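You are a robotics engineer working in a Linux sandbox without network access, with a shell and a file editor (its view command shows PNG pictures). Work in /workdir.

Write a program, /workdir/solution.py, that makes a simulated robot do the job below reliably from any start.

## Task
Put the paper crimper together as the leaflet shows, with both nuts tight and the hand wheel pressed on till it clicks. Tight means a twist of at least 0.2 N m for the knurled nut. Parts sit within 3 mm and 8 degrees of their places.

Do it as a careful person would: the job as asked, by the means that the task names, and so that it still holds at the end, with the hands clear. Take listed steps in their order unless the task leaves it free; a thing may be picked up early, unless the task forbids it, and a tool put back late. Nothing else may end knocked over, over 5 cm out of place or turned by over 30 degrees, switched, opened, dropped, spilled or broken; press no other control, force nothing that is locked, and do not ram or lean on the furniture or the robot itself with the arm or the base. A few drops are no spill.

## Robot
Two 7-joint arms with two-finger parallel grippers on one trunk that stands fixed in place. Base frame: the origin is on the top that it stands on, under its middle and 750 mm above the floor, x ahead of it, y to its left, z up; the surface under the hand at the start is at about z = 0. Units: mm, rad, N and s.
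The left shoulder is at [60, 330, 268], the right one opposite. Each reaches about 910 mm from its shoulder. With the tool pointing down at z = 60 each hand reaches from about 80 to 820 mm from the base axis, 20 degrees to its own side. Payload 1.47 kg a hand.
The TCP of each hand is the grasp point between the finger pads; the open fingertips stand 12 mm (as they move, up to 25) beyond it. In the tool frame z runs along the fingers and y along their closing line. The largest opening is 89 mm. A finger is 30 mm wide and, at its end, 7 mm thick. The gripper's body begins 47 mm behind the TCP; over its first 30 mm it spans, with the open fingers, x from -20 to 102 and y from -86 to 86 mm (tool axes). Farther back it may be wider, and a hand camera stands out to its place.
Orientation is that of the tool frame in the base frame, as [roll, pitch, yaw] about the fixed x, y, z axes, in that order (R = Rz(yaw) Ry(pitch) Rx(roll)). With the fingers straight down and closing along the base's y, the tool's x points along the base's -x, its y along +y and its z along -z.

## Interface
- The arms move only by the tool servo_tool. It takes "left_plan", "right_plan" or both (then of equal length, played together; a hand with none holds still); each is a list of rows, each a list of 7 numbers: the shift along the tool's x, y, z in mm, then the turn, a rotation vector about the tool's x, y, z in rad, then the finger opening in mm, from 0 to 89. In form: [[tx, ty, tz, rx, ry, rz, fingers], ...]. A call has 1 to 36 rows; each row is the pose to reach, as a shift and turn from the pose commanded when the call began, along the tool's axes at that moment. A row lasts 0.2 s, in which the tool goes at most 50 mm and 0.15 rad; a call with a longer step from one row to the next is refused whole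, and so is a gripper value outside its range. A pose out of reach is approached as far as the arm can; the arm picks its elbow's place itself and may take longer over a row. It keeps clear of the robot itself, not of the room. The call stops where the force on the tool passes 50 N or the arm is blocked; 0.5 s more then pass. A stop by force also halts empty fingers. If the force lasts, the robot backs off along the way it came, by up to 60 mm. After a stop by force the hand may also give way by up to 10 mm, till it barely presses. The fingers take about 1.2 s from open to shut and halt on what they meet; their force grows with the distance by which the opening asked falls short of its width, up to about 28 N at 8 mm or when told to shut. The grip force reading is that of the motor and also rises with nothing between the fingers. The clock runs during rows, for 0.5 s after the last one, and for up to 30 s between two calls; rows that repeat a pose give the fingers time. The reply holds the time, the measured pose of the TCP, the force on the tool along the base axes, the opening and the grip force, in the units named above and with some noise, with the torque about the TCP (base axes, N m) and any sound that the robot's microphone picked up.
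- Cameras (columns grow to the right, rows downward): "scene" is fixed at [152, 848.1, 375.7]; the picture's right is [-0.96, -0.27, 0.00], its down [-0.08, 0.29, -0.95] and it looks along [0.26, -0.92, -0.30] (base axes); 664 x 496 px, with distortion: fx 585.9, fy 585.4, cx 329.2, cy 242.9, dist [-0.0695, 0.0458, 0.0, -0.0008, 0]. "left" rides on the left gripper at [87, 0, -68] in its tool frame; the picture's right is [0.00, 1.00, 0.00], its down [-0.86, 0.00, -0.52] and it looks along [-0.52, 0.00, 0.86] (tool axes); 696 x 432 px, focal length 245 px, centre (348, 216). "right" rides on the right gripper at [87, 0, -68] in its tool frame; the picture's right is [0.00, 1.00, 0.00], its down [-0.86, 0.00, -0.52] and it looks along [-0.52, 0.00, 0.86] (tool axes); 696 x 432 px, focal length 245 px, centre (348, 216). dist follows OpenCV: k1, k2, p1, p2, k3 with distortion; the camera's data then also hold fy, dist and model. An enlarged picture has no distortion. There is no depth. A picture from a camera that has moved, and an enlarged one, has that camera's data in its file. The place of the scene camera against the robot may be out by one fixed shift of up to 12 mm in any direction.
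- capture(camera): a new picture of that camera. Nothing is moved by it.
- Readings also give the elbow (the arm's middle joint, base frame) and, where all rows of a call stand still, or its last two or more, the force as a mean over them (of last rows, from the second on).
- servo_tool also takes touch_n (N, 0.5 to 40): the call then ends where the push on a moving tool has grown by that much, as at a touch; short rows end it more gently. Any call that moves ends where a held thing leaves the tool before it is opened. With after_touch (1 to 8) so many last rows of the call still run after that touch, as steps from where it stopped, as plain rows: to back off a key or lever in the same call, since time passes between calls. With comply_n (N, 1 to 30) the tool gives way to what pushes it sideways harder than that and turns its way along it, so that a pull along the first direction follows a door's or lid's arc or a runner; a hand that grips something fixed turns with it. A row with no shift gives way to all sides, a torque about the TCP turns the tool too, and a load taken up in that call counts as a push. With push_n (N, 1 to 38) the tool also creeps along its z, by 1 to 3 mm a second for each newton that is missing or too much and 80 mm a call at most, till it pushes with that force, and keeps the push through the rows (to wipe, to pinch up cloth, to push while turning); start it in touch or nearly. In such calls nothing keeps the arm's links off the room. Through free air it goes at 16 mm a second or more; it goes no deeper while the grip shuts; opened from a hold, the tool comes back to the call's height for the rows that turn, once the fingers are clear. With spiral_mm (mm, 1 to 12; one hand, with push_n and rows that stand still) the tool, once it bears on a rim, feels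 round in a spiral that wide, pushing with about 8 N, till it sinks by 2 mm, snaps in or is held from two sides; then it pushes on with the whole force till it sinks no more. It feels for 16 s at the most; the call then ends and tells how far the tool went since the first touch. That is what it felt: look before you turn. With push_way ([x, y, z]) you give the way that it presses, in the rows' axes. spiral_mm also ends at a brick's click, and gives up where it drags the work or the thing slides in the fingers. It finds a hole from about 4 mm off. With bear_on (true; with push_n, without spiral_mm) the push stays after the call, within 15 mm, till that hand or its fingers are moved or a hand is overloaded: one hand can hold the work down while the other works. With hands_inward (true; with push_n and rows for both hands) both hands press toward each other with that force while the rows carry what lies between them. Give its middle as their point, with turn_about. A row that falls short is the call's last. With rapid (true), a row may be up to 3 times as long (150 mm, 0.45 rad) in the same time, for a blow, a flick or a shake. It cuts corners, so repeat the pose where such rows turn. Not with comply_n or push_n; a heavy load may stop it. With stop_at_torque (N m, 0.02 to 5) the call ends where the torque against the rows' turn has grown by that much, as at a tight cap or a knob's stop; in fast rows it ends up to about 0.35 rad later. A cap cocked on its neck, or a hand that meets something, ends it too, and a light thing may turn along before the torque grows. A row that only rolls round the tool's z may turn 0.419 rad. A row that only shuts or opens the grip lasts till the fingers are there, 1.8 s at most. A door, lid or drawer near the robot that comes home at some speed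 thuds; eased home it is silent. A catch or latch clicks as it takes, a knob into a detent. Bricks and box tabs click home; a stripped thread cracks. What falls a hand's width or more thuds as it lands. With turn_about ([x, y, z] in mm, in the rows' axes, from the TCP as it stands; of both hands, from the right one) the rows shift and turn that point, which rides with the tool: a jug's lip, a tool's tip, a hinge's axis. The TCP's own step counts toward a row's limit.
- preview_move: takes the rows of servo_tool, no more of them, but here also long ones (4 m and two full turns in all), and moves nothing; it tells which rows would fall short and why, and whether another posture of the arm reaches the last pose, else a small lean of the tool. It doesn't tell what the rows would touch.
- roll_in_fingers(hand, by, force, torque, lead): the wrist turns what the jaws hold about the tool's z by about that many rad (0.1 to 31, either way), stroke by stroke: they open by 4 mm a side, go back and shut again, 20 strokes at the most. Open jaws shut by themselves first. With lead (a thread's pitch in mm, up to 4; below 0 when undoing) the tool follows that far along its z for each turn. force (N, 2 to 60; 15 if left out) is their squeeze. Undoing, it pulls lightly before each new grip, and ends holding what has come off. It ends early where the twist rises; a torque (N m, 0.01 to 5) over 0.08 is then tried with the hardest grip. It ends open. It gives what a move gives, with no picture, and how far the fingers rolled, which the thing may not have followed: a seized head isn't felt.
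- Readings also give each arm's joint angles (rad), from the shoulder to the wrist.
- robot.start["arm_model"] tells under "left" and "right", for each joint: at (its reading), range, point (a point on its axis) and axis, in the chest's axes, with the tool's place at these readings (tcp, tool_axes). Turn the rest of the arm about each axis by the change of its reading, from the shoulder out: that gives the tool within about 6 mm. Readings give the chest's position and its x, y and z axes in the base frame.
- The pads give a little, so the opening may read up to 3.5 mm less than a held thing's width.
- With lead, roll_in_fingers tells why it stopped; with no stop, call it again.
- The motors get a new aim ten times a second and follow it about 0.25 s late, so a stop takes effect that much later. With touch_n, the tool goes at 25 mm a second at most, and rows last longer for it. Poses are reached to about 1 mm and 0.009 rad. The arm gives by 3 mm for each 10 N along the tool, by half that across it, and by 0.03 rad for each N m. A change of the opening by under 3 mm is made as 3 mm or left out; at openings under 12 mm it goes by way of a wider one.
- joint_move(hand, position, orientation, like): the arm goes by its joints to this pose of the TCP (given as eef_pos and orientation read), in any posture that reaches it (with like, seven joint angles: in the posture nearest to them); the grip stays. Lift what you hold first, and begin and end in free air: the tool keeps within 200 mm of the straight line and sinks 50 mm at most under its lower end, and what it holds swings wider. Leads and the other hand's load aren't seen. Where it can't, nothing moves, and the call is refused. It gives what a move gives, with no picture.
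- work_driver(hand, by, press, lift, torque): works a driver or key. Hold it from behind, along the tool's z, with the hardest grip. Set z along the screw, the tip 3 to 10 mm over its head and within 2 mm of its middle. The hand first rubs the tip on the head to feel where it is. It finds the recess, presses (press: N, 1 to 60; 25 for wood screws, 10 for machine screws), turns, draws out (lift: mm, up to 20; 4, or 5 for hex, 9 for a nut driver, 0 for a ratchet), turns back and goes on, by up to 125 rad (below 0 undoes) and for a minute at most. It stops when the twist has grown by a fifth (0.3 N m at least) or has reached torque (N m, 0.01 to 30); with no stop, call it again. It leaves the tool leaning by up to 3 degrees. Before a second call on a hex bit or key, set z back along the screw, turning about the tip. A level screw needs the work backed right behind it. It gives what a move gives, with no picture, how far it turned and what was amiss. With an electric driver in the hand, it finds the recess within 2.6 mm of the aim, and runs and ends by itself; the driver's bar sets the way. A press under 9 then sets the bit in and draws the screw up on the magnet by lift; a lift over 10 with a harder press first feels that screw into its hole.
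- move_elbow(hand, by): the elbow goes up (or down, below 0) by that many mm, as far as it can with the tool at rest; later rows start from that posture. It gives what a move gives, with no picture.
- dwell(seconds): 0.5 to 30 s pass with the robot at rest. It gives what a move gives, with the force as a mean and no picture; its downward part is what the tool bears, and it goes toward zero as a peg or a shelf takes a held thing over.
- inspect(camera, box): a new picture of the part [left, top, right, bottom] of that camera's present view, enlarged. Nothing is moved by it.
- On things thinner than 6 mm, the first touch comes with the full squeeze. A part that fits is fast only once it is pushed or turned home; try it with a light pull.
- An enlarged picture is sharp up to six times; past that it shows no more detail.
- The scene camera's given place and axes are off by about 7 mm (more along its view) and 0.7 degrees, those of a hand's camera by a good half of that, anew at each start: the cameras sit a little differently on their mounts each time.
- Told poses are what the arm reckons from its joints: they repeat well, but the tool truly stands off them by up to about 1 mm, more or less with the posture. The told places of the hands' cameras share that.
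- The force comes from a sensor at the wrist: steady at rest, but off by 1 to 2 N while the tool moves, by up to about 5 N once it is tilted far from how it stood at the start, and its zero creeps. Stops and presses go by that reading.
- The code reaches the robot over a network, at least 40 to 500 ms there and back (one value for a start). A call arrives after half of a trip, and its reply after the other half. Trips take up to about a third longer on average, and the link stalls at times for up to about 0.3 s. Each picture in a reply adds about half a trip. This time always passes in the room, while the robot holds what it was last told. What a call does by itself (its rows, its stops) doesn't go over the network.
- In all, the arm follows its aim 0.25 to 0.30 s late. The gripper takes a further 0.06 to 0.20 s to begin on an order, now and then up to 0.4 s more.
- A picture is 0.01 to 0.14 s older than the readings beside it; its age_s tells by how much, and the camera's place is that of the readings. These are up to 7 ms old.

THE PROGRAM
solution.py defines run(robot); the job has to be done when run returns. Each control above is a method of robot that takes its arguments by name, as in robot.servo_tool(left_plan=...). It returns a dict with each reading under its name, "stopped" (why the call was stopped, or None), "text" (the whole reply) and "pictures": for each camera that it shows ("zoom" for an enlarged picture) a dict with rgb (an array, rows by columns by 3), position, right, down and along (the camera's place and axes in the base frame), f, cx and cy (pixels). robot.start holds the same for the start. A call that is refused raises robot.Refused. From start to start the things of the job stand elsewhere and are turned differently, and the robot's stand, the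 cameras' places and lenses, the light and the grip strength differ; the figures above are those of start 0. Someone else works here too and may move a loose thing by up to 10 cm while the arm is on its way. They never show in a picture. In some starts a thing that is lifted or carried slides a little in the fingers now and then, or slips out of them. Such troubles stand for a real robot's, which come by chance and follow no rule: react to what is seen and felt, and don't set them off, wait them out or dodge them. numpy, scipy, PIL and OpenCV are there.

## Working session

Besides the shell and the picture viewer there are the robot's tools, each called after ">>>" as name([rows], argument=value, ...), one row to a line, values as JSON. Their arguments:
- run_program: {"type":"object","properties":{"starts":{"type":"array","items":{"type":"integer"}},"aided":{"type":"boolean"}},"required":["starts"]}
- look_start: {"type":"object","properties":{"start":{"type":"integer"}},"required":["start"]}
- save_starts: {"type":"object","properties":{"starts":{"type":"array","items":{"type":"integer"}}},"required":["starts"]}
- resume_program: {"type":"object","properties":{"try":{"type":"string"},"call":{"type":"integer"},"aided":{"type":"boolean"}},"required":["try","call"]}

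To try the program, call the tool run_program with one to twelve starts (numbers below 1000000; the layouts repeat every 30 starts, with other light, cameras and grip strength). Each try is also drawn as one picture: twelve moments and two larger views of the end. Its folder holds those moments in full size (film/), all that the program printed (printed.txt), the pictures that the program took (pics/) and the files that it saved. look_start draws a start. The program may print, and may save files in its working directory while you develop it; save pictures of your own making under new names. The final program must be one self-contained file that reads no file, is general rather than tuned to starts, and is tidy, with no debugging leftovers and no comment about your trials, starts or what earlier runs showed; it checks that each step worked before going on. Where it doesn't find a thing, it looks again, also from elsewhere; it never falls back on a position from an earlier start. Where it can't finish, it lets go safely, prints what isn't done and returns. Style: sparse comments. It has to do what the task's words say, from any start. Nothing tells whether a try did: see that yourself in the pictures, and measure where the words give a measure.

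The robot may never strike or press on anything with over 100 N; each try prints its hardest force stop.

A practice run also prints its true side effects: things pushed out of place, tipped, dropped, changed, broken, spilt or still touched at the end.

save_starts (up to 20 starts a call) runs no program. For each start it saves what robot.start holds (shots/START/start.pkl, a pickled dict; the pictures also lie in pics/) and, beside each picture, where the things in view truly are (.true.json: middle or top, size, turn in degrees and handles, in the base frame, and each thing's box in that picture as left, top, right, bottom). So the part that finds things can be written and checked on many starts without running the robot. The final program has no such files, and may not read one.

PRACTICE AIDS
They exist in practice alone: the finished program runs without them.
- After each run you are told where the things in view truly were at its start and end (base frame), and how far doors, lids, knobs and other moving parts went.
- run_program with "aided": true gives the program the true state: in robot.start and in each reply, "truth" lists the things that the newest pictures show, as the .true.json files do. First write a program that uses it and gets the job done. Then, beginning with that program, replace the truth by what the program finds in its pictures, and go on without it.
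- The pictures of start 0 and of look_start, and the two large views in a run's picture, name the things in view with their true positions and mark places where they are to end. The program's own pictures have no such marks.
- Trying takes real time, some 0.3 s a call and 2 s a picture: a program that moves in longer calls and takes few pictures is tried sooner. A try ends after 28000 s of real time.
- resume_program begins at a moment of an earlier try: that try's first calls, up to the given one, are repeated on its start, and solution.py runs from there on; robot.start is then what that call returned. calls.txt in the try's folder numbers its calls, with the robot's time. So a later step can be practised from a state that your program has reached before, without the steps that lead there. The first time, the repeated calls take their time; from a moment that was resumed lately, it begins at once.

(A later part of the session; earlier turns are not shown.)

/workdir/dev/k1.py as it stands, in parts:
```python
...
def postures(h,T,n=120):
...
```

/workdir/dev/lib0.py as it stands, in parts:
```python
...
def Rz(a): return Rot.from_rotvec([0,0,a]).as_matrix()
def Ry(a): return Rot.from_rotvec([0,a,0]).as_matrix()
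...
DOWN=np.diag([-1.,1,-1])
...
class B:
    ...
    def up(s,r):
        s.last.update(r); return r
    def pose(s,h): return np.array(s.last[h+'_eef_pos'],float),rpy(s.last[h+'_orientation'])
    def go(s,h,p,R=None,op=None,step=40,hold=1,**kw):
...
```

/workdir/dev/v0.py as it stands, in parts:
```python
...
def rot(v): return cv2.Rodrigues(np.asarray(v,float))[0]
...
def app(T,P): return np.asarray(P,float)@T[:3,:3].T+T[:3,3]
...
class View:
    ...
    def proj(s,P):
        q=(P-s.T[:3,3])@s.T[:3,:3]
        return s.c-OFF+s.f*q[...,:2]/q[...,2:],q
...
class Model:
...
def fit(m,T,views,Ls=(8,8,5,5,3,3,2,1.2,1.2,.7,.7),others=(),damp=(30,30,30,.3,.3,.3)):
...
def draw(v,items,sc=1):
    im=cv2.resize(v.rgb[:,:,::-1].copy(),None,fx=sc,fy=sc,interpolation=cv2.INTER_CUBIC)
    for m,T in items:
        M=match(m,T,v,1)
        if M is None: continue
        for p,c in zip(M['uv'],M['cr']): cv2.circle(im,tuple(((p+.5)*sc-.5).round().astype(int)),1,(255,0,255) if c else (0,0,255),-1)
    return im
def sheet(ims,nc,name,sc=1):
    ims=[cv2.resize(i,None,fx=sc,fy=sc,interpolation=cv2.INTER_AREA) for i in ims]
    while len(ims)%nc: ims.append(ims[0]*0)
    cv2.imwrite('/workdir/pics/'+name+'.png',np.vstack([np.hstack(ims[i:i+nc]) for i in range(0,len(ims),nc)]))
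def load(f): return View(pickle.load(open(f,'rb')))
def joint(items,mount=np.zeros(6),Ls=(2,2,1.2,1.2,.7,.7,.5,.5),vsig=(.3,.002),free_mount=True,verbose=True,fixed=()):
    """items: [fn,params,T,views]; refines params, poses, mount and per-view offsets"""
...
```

```bash
cd /workdir/dev; cat > f3.py <<'E'
from f2 import *
D='../runs/008_start2/'
vs=[load(D+f'fr{k}.pkl') for k in range(5)]
p=np.array([150,110,12,50,17.2,12,17.7,111.5,17.2,4,1.0,1.,139,50])
T=pose([225,-3,0],rot([0,0,np.radians(98)]))
it=[frame,p,T,vs]
mount,off=joint([it],Ls=(8,8,5,5,3,3,2,2,1.2,1.2,.7,.7),fixed=(2,3))
print(off.std(0))
Mt=pose(mount[:3],rot(mount[3:]))
def top(p,ref):
    L,R,r,a,b,rj=p
    return Model([],[[0,0,-L,L,R,r],[0,0,-a,-L+2,b,rj],[0,0,L-2,a,b,rj]],ref=ref,step=1.5)
def drv(p,ref):
    L,R,r,a,b,rj,c,d,e=p
    return Model([],[[0,0,-L,L,R,r],[0,0,-a,-L+2,b,rj],[0,0,L-2,c,b,rj],[0,0,c-2,d,e,rj]],ref=ref,step=1.5)
def wheel(p,ref):
    R,z,H,r,Rh=p
    return Model([],[[0,0,z,H,R,r],[0,0,0,z+1,Rh,.5]],ref=ref,step=1.5)
ims=[]
for nm,fn,p,c,R in(('tr',top,[40,14.3,1,60,7.3,1],[274,313,23],rot(X*1.5708)),('dr',drv,[40,14.3,1,60,7.3,1,66,82,5],[184,315,23],rot(X*1.5708)),('hw',wheel,[22.3,8,25,1.5,10],[293,190,9],np.eye(3))):
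    vs=[load(D+f'{nm}{k}.pkl') for k in range(5)]
    for v in vs: v.T=v.told@Mt
    p=np.array(p,float);T=pose(c,R)
    T,s=fit(fn(p,None),T,vs,Ls=(3,3,2,2,1)); it=[fn,p,T,vs]
    _,off=joint([it],mount,free_mount=False,Ls=(2,2,1.2,1.2,.7,.7,.5,.5,.4,.4))
    ims+=[draw(v,[(fn(it[1],None),it[2])]) for v in vs[1:4]]
ims+=[load(D+f'gr{n}.pkl').rgb[:,:,::-1] for n in('89_3.14','20_3.14','20_1.57','46_1.57','89_1.57')]
sheet(ims,3,'t',.75)
E
python3 f3.py
cat > e1.py <<'E'
def run(robot):
    b=B(robot); rng=np.random.default_rng(0); out=[]
    b.go('left',[250,450,350],Rz(1.2)@DOWN)
    robot.joint_move(hand='right',position=[330,-330,200],orientation=[3.1416,0,0],like=[0,-.7,0,2.6,0,1.2,0]); b.up(robot.dwell(seconds=.5))
    p0,R0=b.pose('right'); t0=time.time()
    for k in range(700):
        r=rng.uniform(110,200); az=rng.uniform(-.7,1.0); z=rng.choice([30,30,100,160]); t=rng.choice([0,.2,.4,.6,.8]); ta=rng.uniform(-.9,.9); yaw=rng.uniform(-3.14,3.14); op=rng.choice([20,35,35,60])
        p=np.array([60+r*np.cos(az),-330+r*np.sin(az),z]); R=Rz(az+ta)@Ry(t)@Rz(yaw)@DOWN
        row=[*(R0.T@(p-p0)),*Rot.from_matrix(R0.T@R).as_rotvec(),op]
        x=robot.preview_move(right_plan=[[float(v) for v in row]])['text']
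        out.append((p,R,op,x,(r,az,z,t,ta,yaw)))
        if time.time()-t0>500: break
    pickle.dump(out,open('prev.pkl','wb')); print(len(out),time.time()-t0)
E
cat lib0.py k1.py e1.py > ../solution.py
```

```text
mount [-0.194 -0.452 -1.917] [-0.248  0.54   0.126] med res 0.08773483095193116
[149.88  109.916  12.     50.     17.099  11.628  17.496 109.131  17.29    3.968   2.986   0.746 135.753  50.118] [225.963  -3.717   0.832] [ 0.016 -0.024 98.459]
[0.049 0.039 0.07  0.    0.    0.   ]
mount [-0.194 -0.452 -1.917] [-0.248  0.54   0.126] med res 0.05568495993725316
[39.1   15.13   2.114 59.331  7.71   0.197] [275.194 312.485  22.266] [90.298 66.994 -0.946]
mount [-0.194 -0.452 -1.917] [-0.248  0.54   0.126] med res 0.049204632299143215
[39.131 15.122  2.201 59.462  7.707  0.391 65.283 81.836  4.975] [185.215 314.118  22.261] [90.153 58.55  -1.12 ]
mount [-0.194 -0.452 -1.917] [-0.248  0.54   0.126] med res 0.2043194786544213
[23.666  3.209 21.127  4.024 16.367] [293.594 189.175  10.551] [ 0.445  2.018 -6.82 ]
```

View /workdir/pics/t.png

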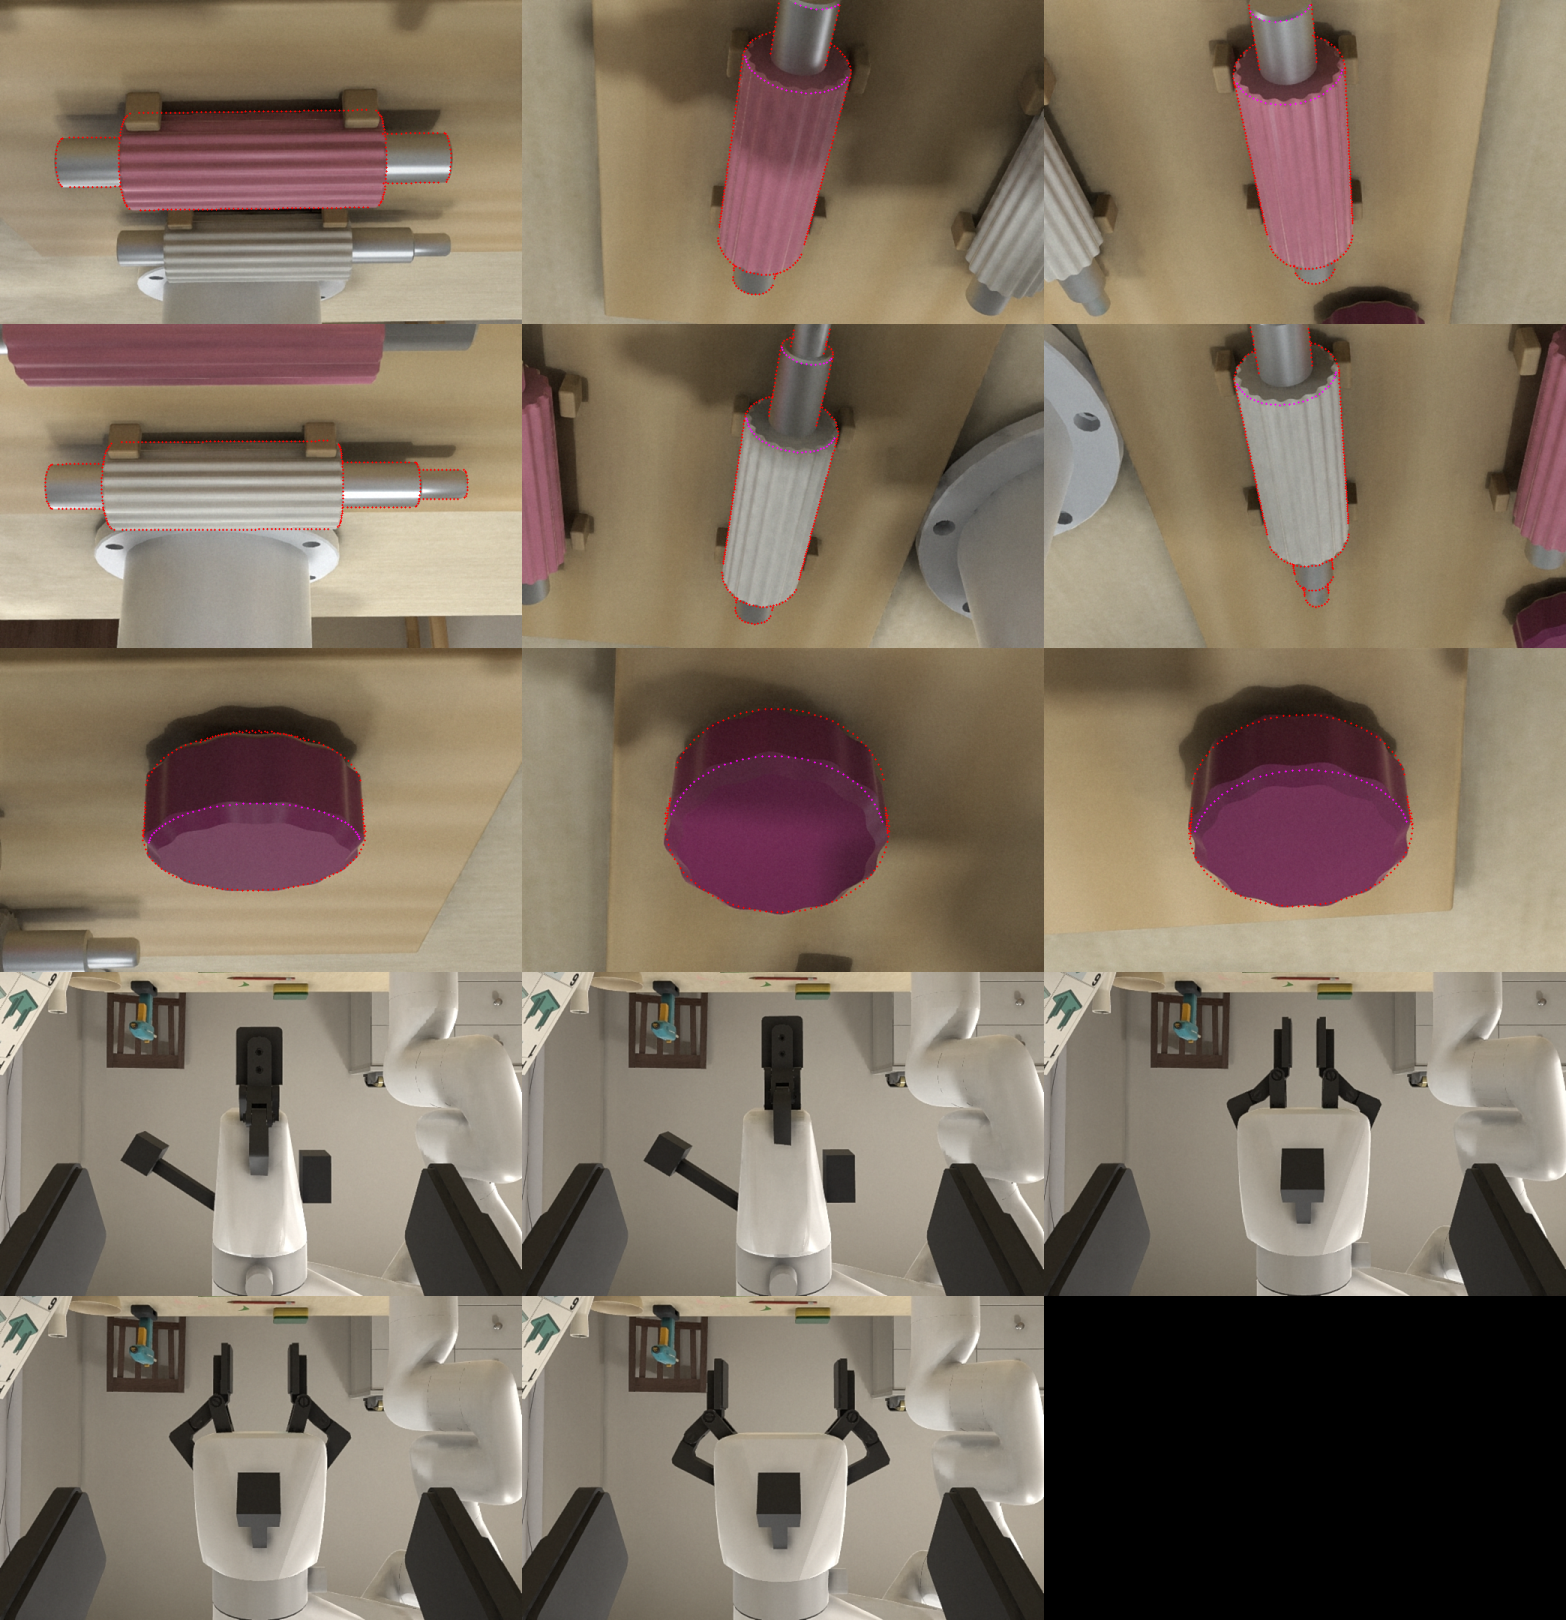

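>>> run_program(starts=[2])

```text
start 2: the program ran to its end; ended at 67 s after 703 calls; force stops 0; side effects: none; picture: runs/009_start2/film.png
truly, at the start (base frame, mm): crimper frame middle [225.0, -3.0, 70.0], turned 98.0 degrees; bearing block middle [335.0, -212.0, 22.0], turned 141.0 degrees; pressure block middle [292.0, -144.0, 22.0], turned -64.0 degrees; bearing block middle [358.0, -419.0, 22.0], turned 160.0 degrees; pressure block middle [285.0, -375.0, 22.0], turned -149.0 degrees; drive roller middle [184.0, 304.0, 23.0], turned 179.0 degrees; top roller middle [274.0, 313.0, 23.0], turned 179.0 degrees; bridge plate middle [189.0, -227.0, 23.0], turned 160.0 degrees; knurled nut middle [186.0, -371.0, 19.0], turned -8.0 degrees; knurled nut middle [189.0, -420.0, 19.0], turned 166.0 degrees; hand wheel middle [293.0, 190.0, 22.0], turned -19.0 degrees; glue nozzle middle [480.0, -345.0, 169.0], turned to 120.0 degrees (shut 0.0, open 120.0); glue bottle collar middle [480.0, -345.0, 150.0], turned -128.0 degrees; wide three-petal cone middle [432.0, 96.0, 18.0], its own corners [[397.0, 130.0, 16.0], [405.0, 57.0, 9.0], [423.0, 57.0, 30.0], [458.0, 102.0, 3.0]], 49% lying open; leaflet middle [668.0, 180.0, 133.0], turned -90.0 degrees; narrow three-petal cone middle [429.0, 14.0, 27.0], its own corners [[403.0, 43.0, 2.0], [417.0, -24.0, 2.0], [454.0, -14.0, 2.0], [460.0, 41.0, 1.0]], 67% lying open
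truly, at the end (base frame, mm): crimper frame middle [225.0, -3.0, 70.0], turned 98.0 degrees; bearing block middle [335.0, -212.0, 22.0], turned 141.0 degrees; pressure block middle [292.0, -144.0, 22.0], turned -64.0 degrees; bearing block middle [358.0, -419.0, 22.0], turned 160.0 degrees; pressure block middle [285.0, -375.0, 22.0], turned -149.0 degrees; drive roller middle [184.0, 304.0, 23.0], turned 179.0 degrees; top roller middle [274.0, 313.0, 23.0], turned 179.0 degrees; bridge plate middle [189.0, -227.0, 23.0], turned 160.0 degrees; knurled nut middle [186.0, -371.0, 19.0], turned -8.0 degrees; knurled nut middle [189.0, -420.0, 19.0], turned 166.0 degrees; hand wheel middle [293.0, 190.0, 22.0], turned -19.0 degrees; glue nozzle middle [480.0, -345.0, 169.0], turned to 120.0 degrees (shut 0.0, open 120.0); glue bottle collar middle [480.0, -345.0, 150.0], turned -128.0 degrees; glue bottle middle [480.0, -345.0, 78.0], turned -128.0 degrees; parts board middle [262.0, -285.0, 5.0], turned -90.0 degrees; thirty second key middle [207.0, -559.0, 99.0], slid to -0.0 (shut 0.0, open 2.0)
truly, parts that move: glue nozzle turns from 0 (shut) to 120 (open) degrees: 120 at the start, 120 to 120 on the way, 120 at the end; thirty second key slides from 0 (shut) to 2 (open) mm: -0 at the start, -0 to -0 on the way, -0 at the end
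700 351.0843267440796
```

```bash
cd /workdir/dev; cat > f4.py <<'E'
from v0 import *
D='../runs/008_start2/'
ims=[]
for n,ax in(('20_3.14',0),('20_1.57',1),('46_1.57',1),('89_1.57',1)):
    v=load(D+f'gr{n}.pkl'); (p,R),op=pickle.load(open(D+f'grp{n}.pk','rb'))
    a,z=np.meshgrid(np.arange(-90,110,.5),np.arange(-215,35,.5))
    P=np.zeros(a.shape+(3,)); P[...,ax]=a; P[...,2]=z
    uv=v.proj(P@R.T+p)[0].astype(np.float32)
    im=cv2.remap(v.rgb[:,:,::-1],uv,None,cv2.INTER_LINEAR)
    im=(255*(im/255.)**.6).astype(np.uint8)
    for x in range(-80,101,20): cv2.line(im,((x+90)*2,0),((x+90)*2,500),(0,0,255) if x==0 else (255,200,0),1); cv2.putText(im,str(x),((x+90)*2,10),0,.35,(0,0,255))
    for x in range(-200,21,20): cv2.line(im,(0,(x+215)*2),(400,(x+215)*2),(0,0,255) if x==0 else (255,200,0),1); cv2.putText(im,str(x),(0,(x+215)*2),0,.35,(0,0,255))
    ims.append(im)
sheet(ims,4,'t')
import re,collections
O=pickle.load(open('../runs/009_start2/prev.pkl','rb'))
print(collections.Counter(re.sub(r'-?\d+\.?\d*','#',o[3]) for o in O).most_common(20))
print([o[3] for o in O if 'another' in o[3] or 'posture' in o[3]][:3])
E
python3 f4.py
```

```text
[('every row is in reach', 518), ("right hand would fall short: row # (row #: the arm would meet the robot's body; short by # mm and # rad; no clear posture reaches the last pose from here; it does with the tool turned by [#, #, #] rad about the base axes)", 61), ("right hand would fall short: row # (row #: the arm would meet the robot's body; short by # mm and # rad; no clear posture reaches the last pose from here)", 30), ('right hand would fall short: row # (row #: joint #, # at its end (# is at the shoulder); short by # mm and # rad; no clear posture reaches the last pose from here; it does with the tool turned by [#, #, #] rad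 about the base axes)', 29), ('right hand would fall short: row # (row #: joint #, # at its end (# is at the shoulder); short by # mm and # rad; another posture of the arm reaches the last pose)', 23), ("right hand would fall short: row # (row #: the arm would meet the robot's body; short by # mm and # rad; another posture of the arm reaches the last pose)", 17), ('right hand would fall short: row # (row #: joint #, # at its end (# is at the shoulder); short by # mm and # rad; no clear posture reaches the last pose from here)', 11), ('right hand would fall short: row # (row #: joint # at its end (# is at the shoulder); short by # mm and # rad; another posture of the arm reaches the last pose)', 7), ('right hand would fall short: row # (row #: joint # at its end (# is at the shoulder); short by # mm and # rad; no clear posture reaches the last pose from here; it does with the tool turned by [#, #, #] rad about the base axes)', 2), ('right hand would fall short: row # (row #: joint #, #, # at its end (# is at the shoulder); short by # mm and # rad; no clear posture reaches the last pose from here; it does with the tool turned by [#, #, #] rad about the base axes)', 2)]
['right hand would fall short: row 1 (row 1: joint 4 at its end (1 is at the shoulder); short by 10.0 mm and 0.087 rad; another posture of the arm reaches the last pose)', "right hand would fall short: row 1 (row 1: the arm would meet the robot's body; short by 70.0 mm and 0.698 rad; no clear posture reaches the last pose from here)", 'right hand would fall short: row 1 (row 1: joint 4, 7 at its end (1 is at the shoulder); short by 40.0 mm and 0.297 rad; no clear posture reaches the last pose from here; it does with the tool turned by [-0.436, 0.279, 0.07] rad about the base axes)']
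```

View /workdir/pics/t.png

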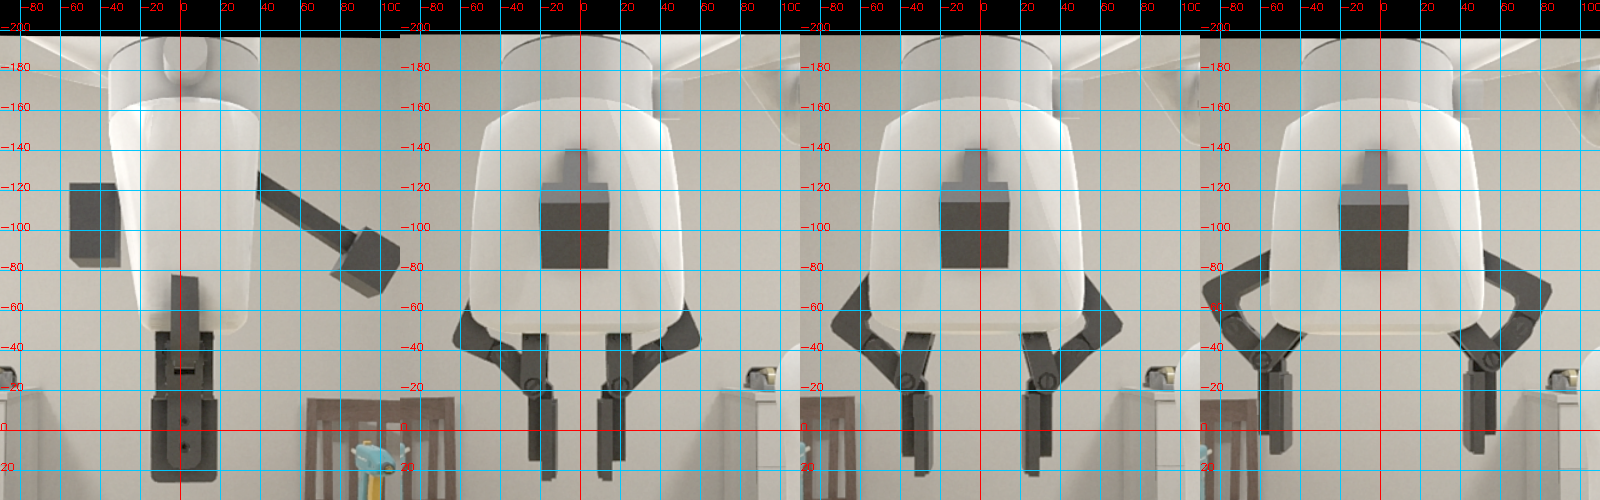

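```bash
cd /workdir/dev; cat > f5.py <<'E'
from v0 import *
exec(open('k1.py').read())
O=pickle.load(open('../runs/009_start2/prev.pkl','rb'))
lab=np.array([0 if 'every' in o[3] else 1 if 'another' in o[3] else 2 for o in O])
A=np.array([o[4] for o in O])
print('tilt x r: frac direct / frac some')
for z in(30,100,160):
  for t in(0,.2,.4,.6,.8):
    print(z,t,end=': ')
    for r0 in range(110,200,15):
        m=(A[:,2]==z)&(A[:,3]==t)&(A[:,0]>=r0)&(A[:,0]<r0+15)
        print(r0,''.join('.oX'[l] for l in lab[m]).ljust(14),end='')
    print()
def handpts(op):
    P=[]
    for sy in(-1,1):
        for sx in(-1,1):
            P+=[[sx*15,sy*(op/2+7),24],[sx*6,sy*(op*.36+55),-50],[6+sx*26,sy*50,-50],[sx*34,sy*45,-150]]
        P+=[[-56,sy*15,-81],[-56,sy*15,-124],[110,sy*15,-80],[100,sy*15,-66],[95,sy*15,-102]]
    for a in np.arange(12)*np.pi/6: P+=[[40*np.cos(a),40*np.sin(a),z] for z in(-165,-220)]
    return np.array(P)
F=[]
for o in O:
    T=pose(o[0],o[1]); W=app(T,handpts(o[2])); d=np.hypot(W[:,0]-60,W[:,1]+330)
    Q=postures('right',T)
    F.append([d[W[:,2]<170].min() if (W[:,2]<170).any() else 300,d[W[:,2]>=170].min() if (W[:,2]>=170).any() else 300,Q[:,13].max() if len(Q) else -1,Q[Q[:,5]>0,13].max() if (Q[:,5]>0).any() else -1])
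F=np.array(F)
im=np.full((600,1200,3),255,np.uint8)
for f,l in zip(F,lab):
    c=[(0,160,0),(255,0,0),(0,0,255)][l]
    cv2.circle(im,(int(f[0]*3),600-int(min(f[1],199)*3)),3,c,-1)
    cv2.circle(im,(600+int(min(f[0],f[1])*3),550-int(max(f[3],-.05)*800)),3,c,-1)
for x in range(0,200,20):
    for k in(0,600): cv2.line(im,(k+x*3,0),(k+x*3,600),(200,200,200)); cv2.putText(im,str(x),(k+x*3,595),0,.4,0)
    cv2.line(im,(0,600-x*3),(600,600-x*3),(200,200,200)); cv2.putText(im,str(x),(0,600-x*3),0,.4,0)
for y in(0,.1,.2,.3,.4): cv2.line(im,(600,550-int(y*800)),(1200,550-int(y*800)),(200,200,200)); cv2.putText(im,str(y),(600,550-int(y*800)),0,.4,0)
cv2.imwrite('../pics/t.png',im)
E
python3 f5.py
```

```text
tilt x r: frac direct / frac some
30 0: 110 XXXXoXXXXoXX  125 XXooXoXXXoXXXXX140 XXoXXXoXXoXoo 155 ooXoooXoXXoooXoXoX170 ..oooo..      185 ...o....o.    
30 0.2: 110 XXXXXXXXXXooXXooXX125 X..oXoXXXXX.XX140 .....X........X155 ..........o   170 ...........   185 ...............
30 0.4: 110 X..Xo.        125 ..XX...       140 ............. 155 .......o..    170 ......        185 .................
30 0.6: 110 .XXXX.X.      125 .XX..XX...X.  140 ..............155 ...........   170 ..........    185 ............  
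30 0.8: 110 XXXX.X.X.XXXXX125 .....XX..     140 ................155 ....          170 ..............185 ....o........ 
100 0: 110 XoXXXXXXXXX   125 XXoX.X..o     140 .             155 ..........    170 ........      185 ........      
100 0.2: 110 .XXX.X.       125 XX.XX.        140 ..o..X.o      155 .....         170 ..o           185 ..            
100 0.4: 110 X..X          125 .....         140 ..o....       155 ...           170 .             185 ............  
100 0.6: 110 ...           125 .........     140 .....         155 .......       170 .........     185 ......        
100 0.8: 110 ....          125 .........o    140 .....         155 .....         170 ........      185 .....         
160 0: 110 XXXXXXXX      125 XX            140 ..XXX......   155 ....          170 ..            185 ........      
160 0.2: 110 XX.XX         125 .XX           140 ...           155 .......       170 ....          185 ......        
160 0.4: 110 ...XXX        125 ...           140 ............. 155 ......        170 ...           185 ....          
160 0.6: 110 .             125 ...           140 .....         155 ........      170 ......        185 ......        
160 0.8: 110 .......       125 ..o..         140 ......        155 ....          170 ....          185 .....         
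```

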